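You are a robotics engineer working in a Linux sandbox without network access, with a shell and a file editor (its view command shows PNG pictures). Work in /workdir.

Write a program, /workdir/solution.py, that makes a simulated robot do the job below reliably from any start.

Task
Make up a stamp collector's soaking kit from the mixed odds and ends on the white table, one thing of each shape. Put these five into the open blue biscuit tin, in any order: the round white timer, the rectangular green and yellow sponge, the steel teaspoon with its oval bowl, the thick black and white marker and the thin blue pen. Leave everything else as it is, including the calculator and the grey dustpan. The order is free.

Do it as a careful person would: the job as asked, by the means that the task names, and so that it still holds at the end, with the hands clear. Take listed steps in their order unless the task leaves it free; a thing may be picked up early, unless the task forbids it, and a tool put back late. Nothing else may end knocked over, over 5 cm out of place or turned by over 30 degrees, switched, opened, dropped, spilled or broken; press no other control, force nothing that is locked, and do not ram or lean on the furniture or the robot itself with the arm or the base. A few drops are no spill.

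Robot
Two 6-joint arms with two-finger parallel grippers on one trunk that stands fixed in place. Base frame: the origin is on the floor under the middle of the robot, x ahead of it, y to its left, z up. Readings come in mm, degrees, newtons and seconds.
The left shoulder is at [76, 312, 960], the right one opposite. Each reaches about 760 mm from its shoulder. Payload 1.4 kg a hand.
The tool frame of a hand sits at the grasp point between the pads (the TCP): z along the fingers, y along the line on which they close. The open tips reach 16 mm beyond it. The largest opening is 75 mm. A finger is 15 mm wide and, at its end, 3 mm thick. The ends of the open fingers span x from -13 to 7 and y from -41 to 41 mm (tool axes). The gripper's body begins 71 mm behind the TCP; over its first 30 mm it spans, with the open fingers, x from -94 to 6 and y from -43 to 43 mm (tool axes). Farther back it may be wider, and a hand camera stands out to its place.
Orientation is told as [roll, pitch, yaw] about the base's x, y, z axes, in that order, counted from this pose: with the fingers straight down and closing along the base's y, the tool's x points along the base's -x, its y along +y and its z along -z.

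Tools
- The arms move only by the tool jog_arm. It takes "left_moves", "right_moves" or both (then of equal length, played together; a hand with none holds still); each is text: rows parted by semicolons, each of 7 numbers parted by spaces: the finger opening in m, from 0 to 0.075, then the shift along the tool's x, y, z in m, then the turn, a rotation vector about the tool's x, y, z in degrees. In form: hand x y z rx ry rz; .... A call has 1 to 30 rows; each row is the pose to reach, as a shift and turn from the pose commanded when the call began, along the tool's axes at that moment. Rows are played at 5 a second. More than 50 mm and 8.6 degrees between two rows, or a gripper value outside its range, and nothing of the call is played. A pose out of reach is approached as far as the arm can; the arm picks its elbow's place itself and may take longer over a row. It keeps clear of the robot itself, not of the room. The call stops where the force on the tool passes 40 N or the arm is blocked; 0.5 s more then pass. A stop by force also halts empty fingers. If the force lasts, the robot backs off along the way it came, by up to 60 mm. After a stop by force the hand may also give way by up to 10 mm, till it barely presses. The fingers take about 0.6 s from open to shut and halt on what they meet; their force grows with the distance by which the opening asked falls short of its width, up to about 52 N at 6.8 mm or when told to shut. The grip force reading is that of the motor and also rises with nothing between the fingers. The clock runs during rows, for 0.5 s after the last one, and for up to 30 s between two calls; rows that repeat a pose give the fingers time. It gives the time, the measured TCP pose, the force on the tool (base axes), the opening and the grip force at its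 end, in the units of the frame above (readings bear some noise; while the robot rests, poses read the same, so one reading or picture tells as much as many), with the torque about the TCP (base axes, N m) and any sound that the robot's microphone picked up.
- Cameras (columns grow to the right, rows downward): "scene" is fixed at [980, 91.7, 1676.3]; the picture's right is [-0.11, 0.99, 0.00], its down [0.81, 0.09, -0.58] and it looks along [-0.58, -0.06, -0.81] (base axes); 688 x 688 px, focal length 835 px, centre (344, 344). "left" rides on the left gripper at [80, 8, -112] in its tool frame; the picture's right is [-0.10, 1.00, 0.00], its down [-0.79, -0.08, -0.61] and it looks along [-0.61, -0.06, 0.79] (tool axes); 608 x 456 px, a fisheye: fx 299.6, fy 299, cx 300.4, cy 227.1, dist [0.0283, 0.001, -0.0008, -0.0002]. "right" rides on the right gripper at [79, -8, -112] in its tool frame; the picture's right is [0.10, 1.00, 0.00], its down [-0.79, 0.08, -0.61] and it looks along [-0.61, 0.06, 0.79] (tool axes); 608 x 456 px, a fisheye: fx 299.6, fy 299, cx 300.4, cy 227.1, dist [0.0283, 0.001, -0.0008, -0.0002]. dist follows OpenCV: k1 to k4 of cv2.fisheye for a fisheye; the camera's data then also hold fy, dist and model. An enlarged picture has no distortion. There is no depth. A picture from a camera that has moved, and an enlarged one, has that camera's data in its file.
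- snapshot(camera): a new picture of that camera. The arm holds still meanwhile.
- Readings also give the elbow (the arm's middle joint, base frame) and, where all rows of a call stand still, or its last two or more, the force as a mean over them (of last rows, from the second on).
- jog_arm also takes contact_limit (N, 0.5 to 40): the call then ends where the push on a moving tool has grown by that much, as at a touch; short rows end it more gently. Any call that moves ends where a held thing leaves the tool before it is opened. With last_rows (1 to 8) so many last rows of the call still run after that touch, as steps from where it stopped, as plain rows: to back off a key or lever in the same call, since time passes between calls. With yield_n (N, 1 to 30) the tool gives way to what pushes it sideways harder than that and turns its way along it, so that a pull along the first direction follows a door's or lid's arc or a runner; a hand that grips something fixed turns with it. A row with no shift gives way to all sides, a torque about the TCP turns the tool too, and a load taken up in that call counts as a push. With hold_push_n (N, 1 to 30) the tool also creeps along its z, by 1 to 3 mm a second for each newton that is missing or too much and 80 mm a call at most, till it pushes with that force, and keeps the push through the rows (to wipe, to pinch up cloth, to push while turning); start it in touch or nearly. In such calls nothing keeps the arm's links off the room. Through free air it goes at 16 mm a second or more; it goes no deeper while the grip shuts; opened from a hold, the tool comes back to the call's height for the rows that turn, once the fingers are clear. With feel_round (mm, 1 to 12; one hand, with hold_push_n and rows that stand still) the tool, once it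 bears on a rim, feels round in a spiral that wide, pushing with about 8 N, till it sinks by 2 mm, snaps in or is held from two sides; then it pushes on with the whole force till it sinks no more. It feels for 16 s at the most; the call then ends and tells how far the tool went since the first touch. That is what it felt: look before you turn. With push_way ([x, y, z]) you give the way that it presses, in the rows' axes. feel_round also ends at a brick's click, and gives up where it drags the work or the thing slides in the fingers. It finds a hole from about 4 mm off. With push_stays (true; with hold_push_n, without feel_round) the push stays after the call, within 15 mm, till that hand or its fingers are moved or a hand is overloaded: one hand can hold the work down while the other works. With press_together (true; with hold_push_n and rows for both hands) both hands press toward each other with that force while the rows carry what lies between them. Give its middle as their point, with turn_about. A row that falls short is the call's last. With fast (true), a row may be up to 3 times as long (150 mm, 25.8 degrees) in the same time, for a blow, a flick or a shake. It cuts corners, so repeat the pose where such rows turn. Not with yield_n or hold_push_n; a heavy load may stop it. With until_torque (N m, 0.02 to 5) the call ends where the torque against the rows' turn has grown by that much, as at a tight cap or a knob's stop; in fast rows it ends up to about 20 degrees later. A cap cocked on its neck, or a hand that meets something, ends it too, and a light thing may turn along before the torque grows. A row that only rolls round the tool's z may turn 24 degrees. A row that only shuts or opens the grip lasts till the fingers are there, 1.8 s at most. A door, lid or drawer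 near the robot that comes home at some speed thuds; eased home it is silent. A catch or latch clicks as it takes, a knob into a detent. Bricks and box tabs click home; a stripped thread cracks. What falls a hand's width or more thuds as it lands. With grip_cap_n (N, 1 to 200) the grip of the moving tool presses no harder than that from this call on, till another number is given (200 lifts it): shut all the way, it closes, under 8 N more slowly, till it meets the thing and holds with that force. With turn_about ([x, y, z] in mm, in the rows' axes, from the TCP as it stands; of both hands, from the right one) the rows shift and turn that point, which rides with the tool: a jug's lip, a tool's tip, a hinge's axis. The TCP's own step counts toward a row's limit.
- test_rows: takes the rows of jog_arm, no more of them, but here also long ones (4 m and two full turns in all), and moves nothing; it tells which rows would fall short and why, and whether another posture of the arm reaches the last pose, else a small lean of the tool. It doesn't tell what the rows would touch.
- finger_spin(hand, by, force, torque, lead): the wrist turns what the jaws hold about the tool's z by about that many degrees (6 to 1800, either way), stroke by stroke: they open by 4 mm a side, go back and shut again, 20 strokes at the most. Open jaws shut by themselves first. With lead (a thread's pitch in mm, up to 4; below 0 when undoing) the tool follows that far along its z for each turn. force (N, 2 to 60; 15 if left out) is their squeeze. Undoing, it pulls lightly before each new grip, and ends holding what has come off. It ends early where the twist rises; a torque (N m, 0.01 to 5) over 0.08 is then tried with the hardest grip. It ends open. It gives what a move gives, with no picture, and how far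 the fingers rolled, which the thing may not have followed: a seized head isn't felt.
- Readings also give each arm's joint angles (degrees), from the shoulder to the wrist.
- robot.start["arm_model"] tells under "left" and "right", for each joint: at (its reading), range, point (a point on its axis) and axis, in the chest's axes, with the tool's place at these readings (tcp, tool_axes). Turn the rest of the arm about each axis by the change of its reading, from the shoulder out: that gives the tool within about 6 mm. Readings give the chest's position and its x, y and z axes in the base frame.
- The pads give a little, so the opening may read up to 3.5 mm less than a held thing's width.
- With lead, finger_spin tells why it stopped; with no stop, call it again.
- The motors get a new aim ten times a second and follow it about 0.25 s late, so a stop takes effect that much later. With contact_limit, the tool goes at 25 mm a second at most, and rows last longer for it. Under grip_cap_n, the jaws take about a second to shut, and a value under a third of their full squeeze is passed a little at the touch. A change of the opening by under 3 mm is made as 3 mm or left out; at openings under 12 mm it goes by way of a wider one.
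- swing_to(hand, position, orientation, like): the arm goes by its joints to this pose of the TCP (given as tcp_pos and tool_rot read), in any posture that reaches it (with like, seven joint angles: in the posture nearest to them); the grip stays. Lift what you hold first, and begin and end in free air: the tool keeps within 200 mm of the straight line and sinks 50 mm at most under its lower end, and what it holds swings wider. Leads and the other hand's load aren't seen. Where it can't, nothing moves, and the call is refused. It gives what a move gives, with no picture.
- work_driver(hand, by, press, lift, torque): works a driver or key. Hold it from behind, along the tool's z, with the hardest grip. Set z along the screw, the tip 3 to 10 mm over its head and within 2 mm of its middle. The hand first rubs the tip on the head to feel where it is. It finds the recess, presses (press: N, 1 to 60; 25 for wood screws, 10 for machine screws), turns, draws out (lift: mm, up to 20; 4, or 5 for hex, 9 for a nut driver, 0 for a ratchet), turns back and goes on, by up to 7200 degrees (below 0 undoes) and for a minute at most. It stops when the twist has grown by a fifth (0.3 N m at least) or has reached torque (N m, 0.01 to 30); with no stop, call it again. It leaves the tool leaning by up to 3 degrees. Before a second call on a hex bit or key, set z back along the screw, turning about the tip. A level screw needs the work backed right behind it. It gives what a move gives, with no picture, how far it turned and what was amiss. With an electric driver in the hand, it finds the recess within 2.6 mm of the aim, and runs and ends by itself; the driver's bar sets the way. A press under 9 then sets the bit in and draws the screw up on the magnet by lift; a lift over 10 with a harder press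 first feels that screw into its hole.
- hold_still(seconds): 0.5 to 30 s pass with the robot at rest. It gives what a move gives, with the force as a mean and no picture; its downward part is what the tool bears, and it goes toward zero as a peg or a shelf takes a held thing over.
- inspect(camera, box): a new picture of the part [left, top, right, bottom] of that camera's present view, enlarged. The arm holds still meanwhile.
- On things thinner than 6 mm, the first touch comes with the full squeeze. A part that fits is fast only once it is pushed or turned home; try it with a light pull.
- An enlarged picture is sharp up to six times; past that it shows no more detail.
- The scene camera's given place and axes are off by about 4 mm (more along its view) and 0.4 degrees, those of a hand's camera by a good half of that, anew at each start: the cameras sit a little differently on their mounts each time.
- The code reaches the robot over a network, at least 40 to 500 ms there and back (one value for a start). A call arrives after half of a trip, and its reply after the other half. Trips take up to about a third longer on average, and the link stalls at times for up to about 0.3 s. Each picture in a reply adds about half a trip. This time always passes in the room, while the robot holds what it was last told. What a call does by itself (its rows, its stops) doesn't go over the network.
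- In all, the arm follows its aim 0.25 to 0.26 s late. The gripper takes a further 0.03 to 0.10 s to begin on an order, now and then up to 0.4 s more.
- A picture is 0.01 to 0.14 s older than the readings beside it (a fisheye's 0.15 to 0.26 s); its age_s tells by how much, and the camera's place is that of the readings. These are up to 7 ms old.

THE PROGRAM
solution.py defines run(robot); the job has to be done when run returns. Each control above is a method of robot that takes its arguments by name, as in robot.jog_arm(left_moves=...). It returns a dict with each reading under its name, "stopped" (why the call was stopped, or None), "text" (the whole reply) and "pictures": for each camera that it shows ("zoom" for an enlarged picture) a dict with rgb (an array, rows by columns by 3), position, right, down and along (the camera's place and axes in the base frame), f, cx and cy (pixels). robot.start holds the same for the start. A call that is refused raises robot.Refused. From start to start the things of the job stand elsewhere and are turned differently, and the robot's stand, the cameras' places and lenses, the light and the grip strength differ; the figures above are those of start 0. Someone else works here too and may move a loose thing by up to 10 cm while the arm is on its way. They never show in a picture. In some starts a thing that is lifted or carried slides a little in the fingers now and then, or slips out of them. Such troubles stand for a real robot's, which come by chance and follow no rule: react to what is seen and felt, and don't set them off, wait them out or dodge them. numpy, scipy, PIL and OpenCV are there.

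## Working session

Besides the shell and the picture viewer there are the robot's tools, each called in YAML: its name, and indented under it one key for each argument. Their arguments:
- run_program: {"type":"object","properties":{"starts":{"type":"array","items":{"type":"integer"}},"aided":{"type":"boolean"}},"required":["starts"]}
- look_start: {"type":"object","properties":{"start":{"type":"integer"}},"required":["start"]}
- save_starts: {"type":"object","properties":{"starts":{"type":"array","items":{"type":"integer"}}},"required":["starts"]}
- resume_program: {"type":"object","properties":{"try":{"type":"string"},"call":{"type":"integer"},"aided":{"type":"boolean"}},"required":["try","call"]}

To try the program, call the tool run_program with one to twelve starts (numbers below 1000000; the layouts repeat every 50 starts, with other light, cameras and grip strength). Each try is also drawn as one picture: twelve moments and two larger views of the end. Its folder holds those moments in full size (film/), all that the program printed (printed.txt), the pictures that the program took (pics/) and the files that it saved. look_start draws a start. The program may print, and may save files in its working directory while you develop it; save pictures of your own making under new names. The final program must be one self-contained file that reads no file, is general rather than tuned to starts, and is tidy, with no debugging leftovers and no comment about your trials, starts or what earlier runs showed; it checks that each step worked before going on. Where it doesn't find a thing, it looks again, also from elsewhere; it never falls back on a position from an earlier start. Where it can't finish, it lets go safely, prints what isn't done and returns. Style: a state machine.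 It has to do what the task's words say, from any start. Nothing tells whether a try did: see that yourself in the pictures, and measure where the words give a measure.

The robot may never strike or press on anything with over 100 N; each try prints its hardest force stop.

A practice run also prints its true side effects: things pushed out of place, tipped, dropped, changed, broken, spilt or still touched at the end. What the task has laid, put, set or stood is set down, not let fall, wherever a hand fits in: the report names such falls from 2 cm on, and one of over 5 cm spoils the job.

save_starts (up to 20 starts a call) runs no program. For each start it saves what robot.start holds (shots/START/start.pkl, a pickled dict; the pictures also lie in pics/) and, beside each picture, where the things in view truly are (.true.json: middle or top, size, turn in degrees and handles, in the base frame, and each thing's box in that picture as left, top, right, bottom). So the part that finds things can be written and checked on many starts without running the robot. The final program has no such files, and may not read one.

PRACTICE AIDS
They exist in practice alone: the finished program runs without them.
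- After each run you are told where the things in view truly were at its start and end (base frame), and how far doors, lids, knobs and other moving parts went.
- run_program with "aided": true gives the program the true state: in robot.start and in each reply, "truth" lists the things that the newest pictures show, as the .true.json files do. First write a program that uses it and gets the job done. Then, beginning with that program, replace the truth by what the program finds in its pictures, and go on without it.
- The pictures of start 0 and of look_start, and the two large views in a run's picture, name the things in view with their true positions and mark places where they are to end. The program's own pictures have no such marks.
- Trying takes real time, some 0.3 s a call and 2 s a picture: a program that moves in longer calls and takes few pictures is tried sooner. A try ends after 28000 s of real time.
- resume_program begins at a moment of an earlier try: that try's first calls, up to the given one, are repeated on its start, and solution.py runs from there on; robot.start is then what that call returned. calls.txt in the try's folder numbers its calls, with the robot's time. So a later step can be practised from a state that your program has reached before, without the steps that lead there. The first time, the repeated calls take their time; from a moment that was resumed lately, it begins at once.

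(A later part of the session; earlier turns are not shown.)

```bash
cd /workdir && ls && wc -l src/*.py && cat build.sh && diff -r src src_bak_047
```

```text
ba.pkl
ba.py
brief.sh
build.sh
cal2.py
crop.py
debug.py
debug_old.py
dev0.py
errs.pkl
errs.py
exp_cling.py
exp_creep.py
final_043.py
final_048.py
fing.py
fing2.py
fing3.py
geo.py
geo2.py
handerr.py
lib.py
mk_marker_set.py
mk_resume.py
mont.py
p.py
p_h.py
p_tidy.py
patch.py
pics
replay.py
runs
shots
solution.py
src
src_bak_029
src_bak_032
src_bak_034
src_bak_042
src_bak_047
src_v1
src_v2
src_v3
start0
stat_aim.py
stat_app.py
stat_bank.py
stat_edge.py
stat_held.py
stat_roll.py
t.py
t1.py
t2.py
t3.py
t87.py
t_corner.py
t_edge.py
t_flip.py
t_fun.py
t_fun2.py
t_hover.py
t_marker.py
t_pen.py
t_pl.py
t_skew.py
t_snag.py
t_sweep.py
t_wall.py
tab.py
test_false.py
test_held.py
test_held2.py
test_held3.py
test_plan.py
test_scene.py
test_spoon.py
test_world.py
truecam.py
v1.py
v2.py
v3.py
v4.py
x_bank.py
x_fun.py
x_stop.py
x_stop2.py
x_stop3.py
z1.py
z2.py
   92 src/a_geom.py
   83 src/b_shapes.py
  253 src/c_vision.py
  108 src/d_body.py
  306 src/e_world.py
  254 src/f_plan.py
  205 src/g_arm.py
  357 src/h_job.py
 1658 total
#!/bin/bash
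cd /workdir
python3 - "$1" <<'PY'
import glob, sys, ast
text = "\n\n\n".join(open(f).read().strip("\n") for f in sorted(glob.glob("src/[a-z]_*.py"))) + "\n"
if sys.argv[1] != "final":
    text += open("debug.py").read()
ast.parse(text)
open("solution.py", "w").write(text)
PY
diff -r src/f_plan.py src_bak_047/f_plan.py
36d35
< STEEP_BANK = 32  # beyond it the fingertips hardly get past the middle of a rod that lies free
128c127
<     steps = 2.2 * handling.bank // 4
---
>     steps = 1.6 * handling.bank // 4
144a144
>         usable = np.flatnonzero(np.isfinite(cost) & ((abs(bank) >= CORNER_BANK) | (standoff == 0)))
148,151d147
<             extra = np.where((abs(bank) >= CORNER_BANK) & (opening > handling.width), 2.0, np.inf)
<         else:
<             extra = np.where(abs(bank) <= 1.6 * handling.bank, 3.0 * (abs(bank) > STEEP_BANK), np.inf)
<         usable = np.flatnonzero(np.isfinite(cost + extra))
153c149
<         total = (cost + extra)[usable] + (handling.openings[0] - opening) / 6
---
>         total = cost[usable] + (handling.openings[0] - opening) / 6 + standoff / 16
```

```bash
cd /workdir && cat src/h_job.py
```

```text
# ---------------------------------------------------------------- the job

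FAILURES_PER_THING, FAILURES_IN_ALL, INSPECTIONS = 8, 30, 3
DETOUR = 7.0  # the cost of taking a thing out of its turn
# Where a hand looks from in a search: its side, then the wrist's bearing and distance from the shoulder.
LOOKOUTS = (("right", 28, 290), ("right", 20, 450), ("right", -15, 360), ("left", -20, 420), ("left", -42, 300),
            ("right", 48, 380), ("left", 0, 330))
HIGH_LOOKOUT = ("right", -5, 430, 230, 20)  # with the wrist's height and the hand's tilt


class State(Enum):
    SURVEY = auto()
    CHOOSE = auto()
    SEARCH = auto()
    APPROACH = auto()
    AIM = auto()
    REACH_IN = auto()
    GRIP = auto()
    LIFT = auto()
    CARRY = auto()
    SET_DOWN = auto()
    SHED = auto()
    VERIFY = auto()
    RECOVER = auto()
    INSPECT = auto()
    GIVE_UP = auto()
    REPORT = auto()
    DONE = auto()


class Goal(Enum):
    """Where a held thing is to be laid."""
    TIN = auto()
    RELAY = auto()
    BACK = auto()


class Job:
    """The state machine. Each state is the method of its name, which gives the next state."""

    def __init__(self, robot):
        self.robot, self.world = robot, World()
        self.scene = SceneCamera(robot, self.world)
        self.arms = {side: Arm(robot, side, self.world) for side in SHOULDERS}
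        self.arm, self.thing = self.arms["right"], KIT[0]
        self.chosen_grip = self.place = self.hover_height = None
        self.goals = []  # the goals left to try for the thing in hand, the next one first
        self.hard_to_see = set()  # the things that the hand's camera has missed or misread from close by
        self.failures, self.relays, self.inspections = Counter(), Counter(), 0

    def run(self):
        state = State.SURVEY
        while state is not State.DONE:
            try:
                state = getattr(self, state.name.lower())()
            except Exception as trouble:  # a failed step, a refused call or a fault: the hand draws back in any case
                print(f"{state.name.lower()}, {self.thing.name}: {trouble}")
                self.failures[self.thing] += 1
                if state is State.GIVE_UP:
                    state = State.REPORT
                else:
                    state = State.RECOVER if self.failures.total() < FAILURES_IN_ALL else State.GIVE_UP

    # -- helpers

    @property
    def form(self):
        return self.world.form[self.thing]

    def unknown(self):
        return [thing for thing in SHAPES if thing not in self.world.at]

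    def lost(self):
        """The things that might have fallen into the tin."""
        return self.world.touched.intersection(self.unknown())

    def in_the_way(self, thing):
        """A sponge that stands on edge in the middle of the tin leaves no room for the timer."""
        world = self.world
        upright = world.packed(thing) and world.form[thing] is SPONGE_ON_EDGE
        return upright and not world.packed(TIMER) and separation(world.at[thing], world.at[TIN])[0] < 40

    def take_arm(self, side):
        for other in self.arms.values():
            if other.side != side:
                other.park()
        self.arm = self.arms[side]

    def park_arms(self):
        for arm in self.arms.values():
            arm.park()

    def go_to_lookout(self, side, azimuth, distance, height=130, tilt=28):
        self.take_arm(side)
        self.arm.travel(tool_in(side, np.array([azimuth, distance, height, tilt, 0.0, 0.0])))

    def check_load(self):
        if not self.arm.holds(self.form):
            raise Trouble(f"not held: the fingers stand at {self.arm.gap:.0f} mm")

    def come_down(self, tool, overrun, tolerance):
        left_over = self.arm.lower(tool, overrun)
        if left_over > tolerance:
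            raise Trouble(f"the hand met something {left_over:.0f} mm early")

    def vantage(self):
        clearance = 26.0 + 20 * min(self.failures[self.thing], 2)
        return self.arm.vantage_over(self.chosen_grip.entry, self.world.at[self.thing][:3, 3], clearance)

    def place_for_load(self):
        goal, arm = self.goals[0], self.arm
        if goal is Goal.BACK:
            return Place(0.0, self.chosen_grip.tool, self.chosen_grip.tool @ arm.held, 0.0)
        return plan_place(self.world, arm.side, self.thing, arm.held, goal is Goal.TIN)

    # -- states

    def survey(self):
        """Finds the things in the pictures of the start."""
        pictures = self.robot.start["pictures"]
        self.scene.look([thing for thing in SHAPES if thing is not SPOON], picture=pictures["scene"])
        for side in ("right", "left"):
            self.arms[side].look(self.unknown(), picture=pictures[side])
        if FUNNEL not in self.world.at:  # it is tall enough to be in the hand's way
            self.go_to_lookout(*HIGH_LOOKOUT)
            self.arm.look(self.unknown())
        return State.CHOOSE

    def choose(self):
        """Picks the next thing, the hand and the grip. A thing that is hard to grip waits for those around it."""
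        pending = [thing for thing in KIT if (not self.world.packed(thing) or self.in_the_way(thing))
                   and self.failures[thing] < FAILURES_PER_THING]
        if not pending:
            return State.INSPECT
        pending.sort(key=lambda thing: (thing is TIMER, self.failures[thing] // 4))
        self.thing = pending[0]
        if self.thing not in self.world.at or TIN not in self.world.at:
            return State.SEARCH
        best, best_cost = None, np.inf
        for thing in pending:
            detour = DETOUR * (thing is not pending[0])
            if thing in self.world.at and detour < best_cost:
                tin_allowed = thing is not TIMER or len(pending) == 1  # it would be in the hand's way there
                move = plan_move(self.world, thing, tin_allowed, self.relays[thing] <= self.failures[thing])
                if move and move.grip.cost + detour < best_cost:
                    self.thing, best, best_cost = thing, move, move.grip.cost + detour
        if best is None:
            del self.world.at[self.thing]
            raise Trouble("no way to grip it and to lay it down")
        self.chosen_grip = best.grip
        self.goals = [Goal.TIN, Goal.TIN] * best.to_tin + [Goal.RELAY, Goal.RELAY, Goal.BACK]
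        self.take_arm(best.grip.side)
        return State.APPROACH

    def search(self):
        """Looks for the thing and the tin with the fixed camera, then with the hands from one place after another."""
        def found_by(camera):
            camera.look(self.unknown(), self.lost())
            return self.thing in self.world.at and TIN in self.world.at

        self.park_arms()
        if found_by(self.scene):
            return State.CHOOSE
        for lookout in LOOKOUTS:
            self.go_to_lookout(*lookout)
            if found_by(self.arm):
                return State.CHOOSE
        self.failures[self.thing] += 2
        raise Trouble("not found")

    def approach(self):
        """Hovers over the thing until the hand's own picture puts it right under the grip."""
        arm, thing = self.arm, self.thing
        for _ in range(4):
            arm.travel(self.vantage())
            if thing not in arm.look([thing]):
                del self.world.at[thing]
                raise Trouble("not where it was")
            before = self.chosen_grip
            alike = [grip for grip in grips(self.world, arm.side, thing) if np.allclose(grip.held, before.held)]
            if not alike:
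                return State.CHOOSE
            self.chosen_grip = min(alike, key=lambda grip: grip.cost + separation(grip.tool, before.tool)[1] / 8)
            if self.chosen_grip.cost > before.cost + 4:
                return State.CHOOSE
            if arm.is_over(self.vantage(), 22, 8):
                return State.AIM
        raise Trouble("the hand doesn't settle over it")

    def aim(self):
        """Comes down until the fingertips are just above the thing, and centres them on it by another picture."""
        arm, thing, form = self.arm, self.thing, self.form
        self.hover_height = arm.tool[2, 3]
        self.world.touched.add(thing)
        arm.opening = self.chosen_grip.opening
        headroom = (form.size[2] + 9 - HANDLING[form].tips) * UP
        self.come_down(shifted(self.chosen_grip.entry, headroom), 0.0, 9.0)
        for _ in range(3):
            before = self.world.at[thing]
            seen = thing in arm.look([thing])
            aside, turned = separation(before, self.world.at[thing])
            if self.form is not form or aside > 20:
                raise Trouble("it has moved")
            if (not seen or (form.period and turned > 10)) and thing not in self.hard_to_see:
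                self.hard_to_see.add(thing)
                raise Trouble("it isn't seen as it was from above")
            tool = shifted(self.chosen_grip.tool, (self.world.at[thing] - before)[:3, 3] * [1, 1, 0])
            self.chosen_grip = self.chosen_grip._replace(tool=tool)
            entry = self.chosen_grip.entry
            if abs((arm.tool - entry)[:2, 3] @ entry[:2, 1]) < (arm.opening - HANDLING[form].width) / 6:
                break
            arm.glide(shifted(entry, headroom), 5.0)
        return State.REACH_IN if self.chosen_grip.standoff else State.GRIP

    def reach_in(self):
        """Takes a thing out of a corner: the fingers go in lengthwise, deeper as they narrow, and out the same way."""
        arm, grip, handling = self.arm, self.chosen_grip, HANDLING[self.form]
        back = -grip.tool[:3, 2]
        self.come_down(shifted(grip.entry, 6 * UP), 0.0, 9.0)
        arm.lower(shifted(grip.tool, 6 * UP), 0.0, back)
        arm.set_fingers(handling.width + 4)
        arm.lower(arm.tool, 10.0, back)
        self.world.take_away(self.thing)
        self.world.loosen(PAN, JOSTLED)
        arm.set_fingers(0.0, grip_cap_n=handling.force)
        outside = shifted(arm.tool, grip.standoff * back)
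        for _ in range(2):
            arm.glide(outside, 7.0)
        return State.LIFT

    def grip(self):
        """Comes down around the thing and shuts the fingers."""
        arm, grip, handling = self.arm, self.chosen_grip, HANDLING[self.form]
        lower_finger = (grip.opening - handling.width) / 2 * abs(grip.tool[2, 1])
        self.come_down(grip.tool, 0.0 if handling.tips else 4.0, 9.0 + lower_finger)
        if lower_finger > handling.tips + 2:  # it has met the ground early, and rises as the fingers close
            arm.set_fingers(handling.width + 9)
            arm.glide(shifted(grip.tool, -3 * UP))
        self.world.take_away(self.thing)
        arm.set_fingers(0.0, grip_cap_n=handling.force)
        return State.LIFT

    def lift(self):
        """Lifts the thing and looks how it lies in the hand."""
        arm = self.arm
        self.check_load()
        arm.load, arm.held = self.form, self.chosen_grip.held
        arm.rise(self.hover_height)
        self.check_load()
        arm.look()
        return State.CARRY

    def carry(self):
        """Hovers over the place until the hand's own picture puts it right under the thing."""
        arm, checked = self.arm, False
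        for _ in range(5):
            self.place = self.place_for_load()
            if not np.isfinite(self.place.cost):
                raise Trouble("no place for it")
            if checked and arm.is_over(self.place.tool, 25, 15):
                return State.SET_DOWN
            arm.travel(arm.hover_over(self.place.tool, 24.0))
            self.check_load()
            needed = {TIN} if self.goals[0] is Goal.TIN else set()
            checked = needed <= arm.look(needed)
            if not checked:
                self.scene.look(needed)
        raise Trouble("the hand doesn't settle over its place")

    def set_down(self):
        """Lowers the thing until it rests, and lets go."""
        arm, place = self.arm, self.place
        self.hover_height = arm.tool[2, 3]
        last_try = self.goals.count(self.goals[0]) == 1
        tolerance = np.clip(HIGHEST_FALL - place.fall, 4, np.inf if last_try else 10)
        self.come_down(place.tool, 7.0 if place.fall < 3 else 0.0, tolerance)
        self.check_load()
        at = arm.tool @ arm.held
        arm.let_go(self.form)
        if self.goals[0] is Goal.RELAY:  # a finger that brushed it on the way up could set it rolling
            arm.set_fingers(FULL_OPENING)
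        self.world.put(self.thing, flat_pose(*at[:2, 3], place.at[2, 3], yaw_of(at)), JUST_LAID)
        return State.SHED if self.thing is SPONGE else State.VERIFY

    def shed(self):
        """Lifts the fingertips just clear of a soft thing. If it has caught on one of them, it is lowered again."""
        arm, low = self.arm, self.arm.tool
        rise = self.place.at[2, 3] + self.form.size[2] + 24 - arm.tips[:, 2].min()
        if self.goals[0] is Goal.TIN:  # the camera has to see over the rim
            rise = max(rise, TABLE + TIN.size[2] + 18 - (low @ arm.mount)[2, 3])
        for _ in range(5):
            arm.ease_up(low[2, 3] + rise)
            if not self.world.hangs(arm.shot(), self.thing, arm.tips):
                return State.VERIFY
            arm.lower(low, 0.0)
        raise Trouble("it hangs on a finger")

    def verify(self):
        """Draws back and looks whether the thing lies where it was laid. If not in the tin, it is sought outside."""
        self.arm.withdraw(self.hover_height)
        if self.goals[0] is not Goal.TIN:
            self.relays[self.thing] += 1
            self.arm.look([self.thing])
        elif self.thing not in self.arm.look(in_tin=self.world.contents()):
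            self.scene.look([self.thing])
        if self.in_the_way(self.thing):
            raise Trouble("it stands on edge")
        return State.CHOOSE

    def recover(self):
        """Goes on to the next goal with a thing that is still held; else draws back and looks for it."""
        arm, thing = self.arm, self.thing
        arm.set_fingers(arm.opening)
        if arm.load and arm.holds(arm.load):
            self.goals.pop(0)
            return State.CARRY if self.goals else State.GIVE_UP
        if self.chosen_grip:
            self.world.failed_grips.append(self.chosen_grip.tool)
        arm.let_go(self.form)
        arm.withdraw(TABLE + 140)
        self.world.loosen(PAN, JOSTLED)
        if thing not in self.world.at or not self.world.packed(thing):
            arm.look([thing], self.world.touched & {thing})
        return State.CHOOSE

    def inspect(self):
        """Takes the hands away and makes sure that nothing of the kit lies outside the tin."""
        packed = self.world.contents()
        self.go_to_lookout(*LOOKOUTS[0])
        self.arm.look(KIT)
        self.park_arms()
        self.scene.look((TIN, *KIT), self.lost())
        self.inspections += 1
        strayed = not set(packed) <= set(self.world.contents())
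        return State.CHOOSE if strayed and self.inspections < INSPECTIONS else State.REPORT

    def give_up(self):
        """Lowers what is still held onto whatever is below it, and takes the hands away."""
        arm = self.arm
        if arm.load:
            lowest = apply(arm.tool, arm.points())[:, 2].min()
            arm.lower(shifted(arm.tool, (TABLE - lowest) * UP), 22.0)
        arm.let_go(self.form)
        arm.withdraw(TABLE + 140)
        self.park_arms()
        return State.REPORT

    def report(self):
        missing = [thing.name for thing in KIT if not self.world.packed(thing)]
        print("Not in the tin: " + ", ".join(missing) if missing else "All five things are in the tin.")
        return State.DONE


def run(robot):
    Job(robot).run()
```

```bash
cd /workdir && cat src/a_geom.py src/b_shapes.py src/c_vision.py
```

```text
"""Puts the timer, sponge, teaspoon, marker and pen into the biscuit tin.

Lengths are in mm and angles in degrees, unless a name says otherwise. A pose is a 4 x 4 matrix.
"""
from collections import Counter, namedtuple
from copy import copy
from dataclasses import dataclass, replace
from enum import Enum, auto

import cv2
import numpy as np
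from scipy.spatial.transform import Rotation

TABLE = 750.0
UP = np.array([0.0, 0.0, 1.0])
FINGERS_DOWN = np.diag([-1.0, 1.0, -1.0])
WORK_AREA = np.array([[230.0, -570.0], [820.0, 440.0]])


# ---------------------------------------------------------------- geometry

def unit(v):
    return v / np.maximum(np.linalg.norm(v, axis=-1, keepdims=True), 1e-9)


def pose(rotation, position):
    """One pose, or a stack of them."""
    out = np.zeros(np.broadcast_shapes(np.shape(rotation)[:-2], np.shape(position)[:-1]) + (4, 4))
    out[..., :3, :3], out[..., :3, 3], out[..., 3, 3] = rotation, position, 1.0
    return out


def turn(axes, angles):
    return Rotation.from_euler(axes, angles, degrees=True).as_matrix()


def flat_pose(x, y, z, yaw):
    return pose(turn("z", yaw), np.stack(np.broadcast_arrays(x, y, z), -1))


def inverse(p):
    back = np.swapaxes(p[..., :3, :3], -1, -2)
    return pose(back, -(back @ p[..., :3, 3:])[..., 0])


def yaw_of(p):
    return np.degrees(np.arctan2(p[..., 1, 0], p[..., 0, 0]))


def apply(p, points):
    return points @ np.swapaxes(p[..., :3, :3], -1, -2) + p[..., None, :3, 3]


def shifted(p, shift):
    return pose(p[..., :3, :3], p[..., :3, 3] + shift)


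def nudged(p, twist):
    """The pose turned about its own origin (twist[:3]) and shifted (twist[3:]), in base axes."""
    rotation = Rotation.from_rotvec(twist[..., :3], degrees=True).as_matrix()
    return pose(rotation @ p[..., :3, :3], p[..., :3, 3] + twist[..., 3:])


def twist_between(a, b):
    return np.r_[Rotation.from_matrix(b[:3, :3] @ a[:3, :3].T).as_rotvec(degrees=True), b[:3, 3] - a[:3, 3]]


def separation(a, b):
    """How far two poses lie apart in plan view, and by what angle they differ."""
    twist = twist_between(a, b)
    return np.linalg.norm(twist[3:5]), np.linalg.norm(twist[:3])


def grid(*axes):
    return np.stack(np.meshgrid(*axes, indexing="ij"), -1).reshape(-1, len(axes)).astype(float)


def wire(corners, spacing):
    """Points along a chain of corners."""
    run = np.r_[0, np.cumsum(np.linalg.norm(np.diff(corners, axis=0), axis=1))]
    along = np.linspace(0, run[-1], int(run[-1] / spacing) + 2)
    return np.stack([np.interp(along, run, column) for column in np.transpose(corners)], 1)


def wrapped(angle, period=360.0):
    return (angle + period / 2) % period - period / 2


def ramp(value, low, high):
    return np.clip((value - low) / (high - low), 0.0, 1.0)


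# ---------------------------------------------------------------- what the things look like

Part = namedtuple("Part", "points cue weight")


def lathe(*rings, stretch=1.0, at=0.0):
    """Rings (radius, height) about z."""
    a = np.linspace(0, 2 * np.pi, 60, endpoint=False)
    return np.vstack([np.c_[at + stretch * r * np.cos(a), r * np.sin(a), np.full_like(a, z)] for r, z in rings])


def rod(height, *rings):
    """Rings (place along x, radius) about a level axis."""
    a = np.linspace(0, 2 * np.pi, 20, endpoint=False)
    return np.vstack([np.c_[np.full_like(a, x), r * np.cos(a), height + r * np.sin(a)] for x, r in rings])


def slab(length, width, corner, bottom, top):
    rings = lathe((corner, bottom), (corner, top))
    return rings + np.sign(rings + 1e-9) * [length / 2 - corner, width / 2 - corner, 0]


def mirrored(*corners):
    return np.array([(x, side * y, z) for x, y, z in corners for side in (-1.0, 1.0)])


@dataclass(frozen=True, eq=False)
class Shape:
    """Convex coloured parts, the most telling first, about the middle of the footprint; x is along the length."""
    name: str
    parts: tuple
    size: tuple
    period: float  # the turn about z after which it looks the same; 0 for round things
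    sure: float    # the least match that counts as having seen it

    def points(self, at):
        return apply(at, np.vstack([part.points for part in self.parts]))

    def moved(self, by):
        return replace(self, parts=tuple(part._replace(points=apply(by, part.points)) for part in self.parts))

    def tipped(self, axis, angle, period, weights, sure):
        """The same thing lying another way up."""
        tip = pose(turn(axis, angle), np.zeros(3))
        low, high = self.points(tip).min(0), self.points(tip).max(0)
        parts = self.moved(shifted(tip, -np.r_[(low[:2] + high[:2]) / 2, low[2]])).parts
        parts = sorted((part._replace(weight=w) for part, w in zip(parts, weights)), key=lambda part: -part.weight)
        return Shape(self.name, tuple(parts), tuple(np.round(high - low).astype(int)), period, sure)


TIN = Shape("biscuit tin", (
    Part(lathe((96.9, 83.7)), "mouth", 1.0),
    Part(lathe((97.4, 0.8), (97, 82.7)), "blue", 1.0)), (196, 196, 85), 0, 0.45)
TIMER = Shape("timer", (
    Part(lathe((31, 35.2), (31, 46), (30.6, 52), (28.5, 56), (20, 61)), "light", 1.0),
    Part(lathe((30.7, 0), (30.7, 33)), "grey", 0.25)), (62, 62, 61), 0, 0.7)
SPONGE = Shape("sponge", (
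    Part(slab(93.5, 63, 7, 24.6, 30.5), "green", 1.0),
    Part(slab(93.5, 63.5, 7, 1, 24), "yellow", 0.3)), (92, 62, 31), 180, 0.5)
MARKER = Shape("marker", (
    Part(rod(8.5, (19, 8.8), (64, 8.8), (67.3, 7.5)), "dark", 1.0),
    Part(rod(8.5, (-59, 8), (19, 8)), "light", 0.7),
    Part(rod(8.5, (-67.2, 7.6), (-59, 8.2)), "dark", 0.5)), (135, 18, 18), 360, 0.6)
PEN = Shape("pen", (
    Part(rod(5, (-61.8, 3.5), (-58, 4.8), (19.4, 4.8)), "blue", 1.0),
    Part(rod(5, (19.4, 4.5), (52.7, 4.5)), "dark", 0.7)), (142, 10, 10), 360, 0.55)
SPOON = Shape("teaspoon", (
    Part(lathe((14.1, 10.5), (7, 2), stretch=1.62, at=46), "steel", 1.0),
    Part(mirrored((-70, 1.5, 2), (-67, 3.9, 2), (-58, 4.3, 3.3), (21, 1.6, 11.5)), "steel", 1.0)),
    (140, 29, 14), 360, 0.58)
PAN = Shape("dustpan", (
    Part(mirrored((-152.6, 121.5, 1), (10, 120, 45), (61.3, 122, 45), (60.3, 122, 0)), "tray", 1.0),
    Part(mirrored((64, 10.7, 36), (64, 10.7, 50), (182, 10.7, 44), (182, 10.7, 57)), "tray", 0.3)),
    (380, 245, 64), 360, 0.42)
FUNNEL = Shape("jar with funnel", (
    Part(lathe((43, 141), (38, 112)), "teal", 1.0),), (124, 124, 145), 0, 0.35)

SPONGE_ON_EDGE = SPONGE.tipped("x", 90, 360, (0.5, 1.0), 0.55)
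SPONGE_UPSIDE_DOWN = SPONGE.tipped("x", 180, 180, (0.3, 1.0), 0.55)
TIMER_ON_SIDE = TIMER.tipped("y", 90, 360, (1.0, 0.6), 0.8)
OTHER_FORMS = {SPONGE: (SPONGE_ON_EDGE, SPONGE_UPSIDE_DOWN), TIMER: (TIMER_ON_SIDE,)}


# ---------------------------------------------------------------- seeing

SHADED_CUES = ("light", "grey", "mouth", "finger")  # parts that may be lighter or darker than what is behind them


def disc(radius):
    """A round mask for growing and shrinking regions."""
    span = np.arange(-int(radius), int(radius) + 1)
    return (np.hypot(span[:, None], span) <= int(radius) + 0.5).astype(np.uint8)


class View:
    """A picture, the pose of its camera, and maps of how well each pixel suits each colour cue."""

    def __init__(self, picture, white=None):
        self.picture = picture
        u, _, vt = np.linalg.svd(np.c_[picture["right"], picture["down"], picture["along"]])
        self.camera = pose(u @ vt, picture["position"])
        rgb = cv2.GaussianBlur(picture["rgb"].astype(np.float32), (0, 0), 0.7)
        level = rgb.sum(2)
        self.open = cv2.erode((cv2.blur(level, (5, 5)) > 24).astype(np.float32), np.ones((5, 5)))
        self.white = np.median(rgb[level > np.percentile(level, 65)], axis=0) if white is None else white
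        self.rgb = rgb / self.white
        self.cues = self.colour_cues()

    @property
    def eye(self):
        return self.camera[:3, 3]

    def seen_from(self, camera):
        """The same picture for another camera pose, with a mask of its own."""
        other = copy(self)
        other.camera, other.open = camera, self.open.copy()
        return other

    def colour_cues(self):
        """For each cue, the maps that tell the inside of a part from what lies around it."""
        red, green, blue = cv2.split(np.log((self.rgb + 0.06) / 1.06))
        light = (red + green + blue) / 3
        plain = ramp(np.maximum(abs(blue - green), abs(red - green)), 0.4, 0.2)
        pixel = self.pixel_size(np.r_[self.eye[:2], TABLE])
        contrast = cv2.morphologyEx(light, cv2.MORPH_GRADIENT, disc(1))
        busy = cv2.morphologyEx(ramp(contrast, 0.11, 0.24), cv2.MORPH_CLOSE, disc(np.clip(3.5 / pixel, 1, 15)))
        steel = cv2.erode(busy, disc(1))
        blueness = ramp(np.minimum(blue - green, (blue - red) / 2), 0.1, 0.36)
        tray = 2 * ramp(light, -0.1, -0.7)
        inside = {
            "blue": blueness,
            "green": ramp(green - np.maximum(red, blue), 0.05, 0.3),
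            "yellow": ramp(np.minimum(red, green) - blue, 0.15, 0.55),
            "teal": ramp(np.minimum(green, blue) - red, 0.15, 0.45) * ramp(blue - green, 0.35, 0.22),
            "dark": ramp(light, -0.75, -1.25) * plain,
            "tray": tray * plain * ramp(light, -2.4, -2.0),
            "steel": steel,
            "light": ramp(light, -0.6, -0.3) * plain,
            "grey": ramp(light, -0.25, -0.5) * plain,
            "mouth": 1 - blueness,
            "finger": ramp(light, -0.7, -1.2),
            "table": ramp(light, -0.42, -0.3) * plain * (1 - busy),
        }
        outside = {**inside, **dict.fromkeys(SHADED_CUES, red), "dark": light, "tray": tray,
                   "steel": np.maximum(steel, 1 - ramp(light, -0.85, -0.65) * plain)}
        return {cue: (inside[cue], outside[cue]) for cue in inside}

    def pixel_size(self, point):
        return np.linalg.norm(point - self.eye) / self.picture["f"]

    def project(self, points):
        p = self.picture
        q = (points - self.eye) @ self.camera[:3, :3]
        if p.get("model") == "fisheye":
            radius = np.hypot(q[..., 0], q[..., 1]) + 1e-9
            angle = np.minimum(np.arctan2(radius, q[..., 2]), 1.6)
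            scale = angle * (1 + sum(k * angle ** (2 * i + 2) for i, k in enumerate(p["dist"]))) / radius
        else:
            scale = 1 / np.maximum(q[..., 2], 1e-3)
        return np.stack([p["cx"] - 0.5 + p["f"] * scale * q[..., 0],
                         p["cy"] - 0.5 + p.get("fy", p["f"]) * scale * q[..., 1]], -1).astype(np.float32)

    def box_around(self, points):
        """A square of the picture that shows points with a margin."""
        pixels, size = self.project(points), np.array(self.open.shape[::-1])
        side = np.clip(1.5 * np.ptp(pixels, axis=0).max(), size.max() / 5, size.min())
        corner = np.clip((pixels.min(0) + pixels.max(0) - side) / 2, 0, size - side)
        return [int(value) for value in (*corner, *(corner + side))]

    def cover(self, points, margin):
        """The pixels that a convex body takes up."""
        hull = cv2.convexHull(np.clip(self.project(points), -5000, 5000).astype(np.int32))
        mask = cv2.fillConvexPoly(np.zeros_like(self.open), hull, 1.0)
        return cv2.polylines(mask, [hull], True, 1.0, 2 * margin)

    def shows(self, points, at):
        """The share of a thing's points that nothing masks."""
        return self.read(self.open, self.project(apply(at, points))[None]).mean()

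    def block(self, points, margin=3):
        self.open *= 1 - self.cover(points, margin)

    @staticmethod
    def read(image, pixels):
        return cv2.remap(image, pixels, None, cv2.INTER_LINEAR)


Outline = namedtuple("Outline", "part points normals")


class Sighting(namedtuple("Sighting", "pose rows gaps match shown")):
    """A fitted pose, its linearised edge gaps, how well its outline matches and how much of that is in view."""

    @property
    def merit(self):
        return self.match * min(self.shown, 0.5 + 0.3 * self.shown)

    def beats(self, level):
        """Whether the match passes a level, which rises when little of the outline is in view."""
        return self.shown > 0.22 and self.match > level + max(0.5 - self.shown, 0.0)


def edge_strength(cue, own, other, inner, outer):
    """How much the step from the inner to the outer samples of a cue's two maps looks like a part's border."""
    if cue in SHADED_CUES:
        step = abs(other[inner] - other[outer])
        return own[inner] * step / (step + 0.08)
    if cue == "dark":
        return own[inner] * ramp(other[outer] - other[inner], 0.05, 0.4)
    return np.clip(own[inner] - other[outer], 0, 1)


def outlines(shape, at, eye, spacing):
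    """Points on the visible border of each part, with outward normals square to the line of sight."""
    clouds = [apply(at, part.points) for part in shape.parts]
    ahead = unit(np.vstack(clouds).mean(0) - eye)
    across = unit(np.cross(ahead, [0.31, 0.83, 0.47]))
    axes = np.c_[across, np.cross(ahead, across), ahead]
    depth = np.linalg.norm(clouds[0].mean(0) - eye)

    def flatten(points):
        q = (points - eye) @ axes
        return (depth * q[:, :2] / np.maximum(q[:, 2:], 1.0)).astype(np.float32)

    order = np.argsort([np.linalg.norm(cloud.mean(0) - eye) for cloud in clouds])
    found, nearer = [], []
    for i in order:
        flat = flatten(clouds[i])
        loop = cv2.convexHull(flat, returnPoints=False).ravel()
        corners = clouds[i][np.r_[loop, loop[0]]]
        run = np.r_[0, np.cumsum(np.linalg.norm(np.diff(flat[np.r_[loop, loop[0]]], axis=0), axis=1))]
        count = int(np.clip(run[-1] / spacing, 8, 300 / spacing))
        along = (np.arange(count) + 0.5) * run[-1] / count
        points = np.stack([np.interp(along, run, corners[:, k]) for k in range(3)], 1)
        side = np.searchsorted(run, along) - 1
        normals = unit(np.cross(corners[side + 1] - corners[side], points - eye))
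        normals *= np.sign(np.sum(normals * (points - clouds[i].mean(0))))
        keep = np.ones(count, bool)
        for hull in nearer:
            keep &= [cv2.pointPolygonTest(hull, tuple(p), True) < 0 for p in flatten(points - 1.5 * normals).tolist()]
        nearer.append(flat[loop])
        if keep.sum() >= 3:
            part = shape.parts[i]._replace(weight=shape.parts[i].weight * min(2 * keep.mean(), 1.0))
            found.append(Outline(part, points[keep], normals[keep]))
    return found


def candidates(view, shape, area, base, yaws):
    """The level poses on a surface at height base whose outline suits the picture, the best first."""
    cell = max(2.0, shape.size[1] / 45)
    pad = int(1.3 * shape.size[0] / 2 / cell + shape.size[2] / cell) + 6
    height = base + shape.parts[0].points[:, 2].mean()
    tiles = np.ceil((area[1] - area[0]) / np.clip(4000 * cell / shape.size[2], 130, 400)).astype(int)
    extent = (area[1] - area[0]) / tiles
    nx, ny = np.ceil(extent / cell).astype(int)
    found = []
    for corner in area[0] + grid(range(tiles[0]), range(tiles[1])) * extent:
        middle = corner + extent / 2
        spots = corner + cell * grid(range(-pad, nx + pad), range(-pad, ny + pad))
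        pixels = view.project(np.c_[spots, np.full(len(spots), height)]).reshape(nx + 2 * pad, ny + 2 * pad, 2)
        seen = view.read(view.open, pixels) > 0.99
        if not seen.any():
            continue
        maps = {part.cue: [np.where(seen, view.read(image, pixels), np.nan) for image in view.cues[part.cue]]
                for part in shape.parts}

        def windows(points):
            rays = points - view.eye
            spot = view.eye[:2] + rays[:, :2] * (height - view.eye[2]) / rays[:, 2:]
            cells = np.clip(np.round((spot - middle) / cell).astype(int) + pad, 0, 2 * pad)
            return [np.s_[i:i + nx, j:j + ny] for i, j in cells]

        best, best_yaw = np.zeros((nx, ny), np.float32), np.zeros((nx, ny))
        for yaw in yaws:
            score, weights = np.zeros((nx, ny), np.float32), 0.0
            for part, points, normals in outlines(shape, flat_pose(*middle, base, yaw), view.eye, 9.0):
                inset = min(2.5 * cell, 0.35 * np.ptp(part.points[:, 1]))
                total = np.zeros((nx, ny), np.float32)
                for i, o in zip(windows(points - inset * normals), windows(points + 2.2 * cell * normals)):
                    total += np.fmax(edge_strength(part.cue, *maps[part.cue], i, o), 0)
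                score += part.weight * np.sqrt(total / len(points))
                weights += part.weight
            score /= weights
            best_yaw[score > best] = yaw
            best = np.maximum(best, score)
        peaks = np.argwhere((best == cv2.dilate(best, np.ones((11, 11)))) & (best > 0.35))
        found += [(best[i, j], flat_pose(*(corner + cell * np.array([i, j])), base, best_yaw[i, j])) for i, j in peaks]
    return [at for _, at in sorted(found, key=lambda item: -item[0])]


def edges(view, outline, reach):
    """For each outline point: how far outward the border lies, how clear it is, and whether it is in view."""
    part, points, normals = outline
    step = max(0.5 * view.pixel_size(points.mean(0)), 0.35)
    half = int(np.ceil(reach / step)) + 5
    offsets = step * np.arange(-half, half + 1)
    pixels = view.project(points[:, None] + offsets[:, None] * normals[:, None])
    own, other, rgb, seen = (view.read(image, pixels) for image in (*view.cues[part.cue], view.rgb, view.open))
    strength = edge_strength(part.cue, own, other, np.s_[:, :-6], np.s_[:, 6:])
    strength *= np.minimum(seen[:, :-6], seen[:, 6:]) > 0.99
    slope = np.linalg.norm(rgb[:, 4:-2] - rgb[:, 2:-4], axis=2)
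    offsets = offsets[3:-3]
    peak = np.argmax(strength * np.exp(-0.3 * (offsets / reach) ** 2), 1)
    slope *= abs(offsets - offsets[peak, None]) < 4.5 * step
    crest = np.maximum(slope - 0.7 * slope.max(1, keepdims=True), 0) + 1e-12
    return (crest @ offsets / crest.sum(1), strength[np.arange(len(points)), peak],
            seen[:, half - 3:half + 4].min(1) > 0.99)


def fit(view, shape, guess, spread):
    """Moves a pose until the shape's outline lies on the picture's edges; spread is the prior of its twist."""
    at = guess
    pixel = view.pixel_size(guess[:3, 3])
    noise = max(0.6 * pixel, 0.5)
    for reach in (16.0, 12.0)[:int(shape.size[1] // 90)] + (9.0, 7.0, 5.0, 4.0, 3.0, 2.5, 2.5):
        rows, gaps, match, weights, shown = [], [], 0.0, 1e-9, []
        for outline in outlines(shape, at, view.eye, 3.0):
            part, points, normals = outline
            gap, strength, seen = edges(view, outline, max(min(reach, 0.6 * np.ptp(part.points[:, 1])), 1.5 * pixel))
            trust = ramp(strength, 0.2, 0.55) * seen
            root = np.sqrt(part.weight * trust / (1 + (gap / max(reach / 2.5, noise)) ** 2))
            rows.append(root[:, None] * np.c_[np.radians(np.cross(points - at[:3, 3], normals)), normals])
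            gaps.append(root * gap)
            on_edge = trust * ramp(abs(gap), 2 * noise + 1, noise + 0.5)
            match += part.weight * np.sqrt(on_edge.mean() * seen.mean())
            weights += part.weight * seen.mean()
            shown += list(seen)
        if not rows:
            return Sighting(at, np.zeros((0, 6)), np.zeros(0), 0.0, 0.0)
        rows, gaps = np.vstack(rows) / (2.5 * noise), np.concatenate(gaps) / (2.5 * noise)
        prior = np.diag(1 / np.square(spread))
        move = np.linalg.solve(rows.T @ rows + prior, rows.T @ gaps + prior @ twist_between(at, guess))
        at = nudged(at, move)
    return Sighting(at, rows, gaps - rows @ move, (match / weights) ** 2, float(np.mean(shown)))
```

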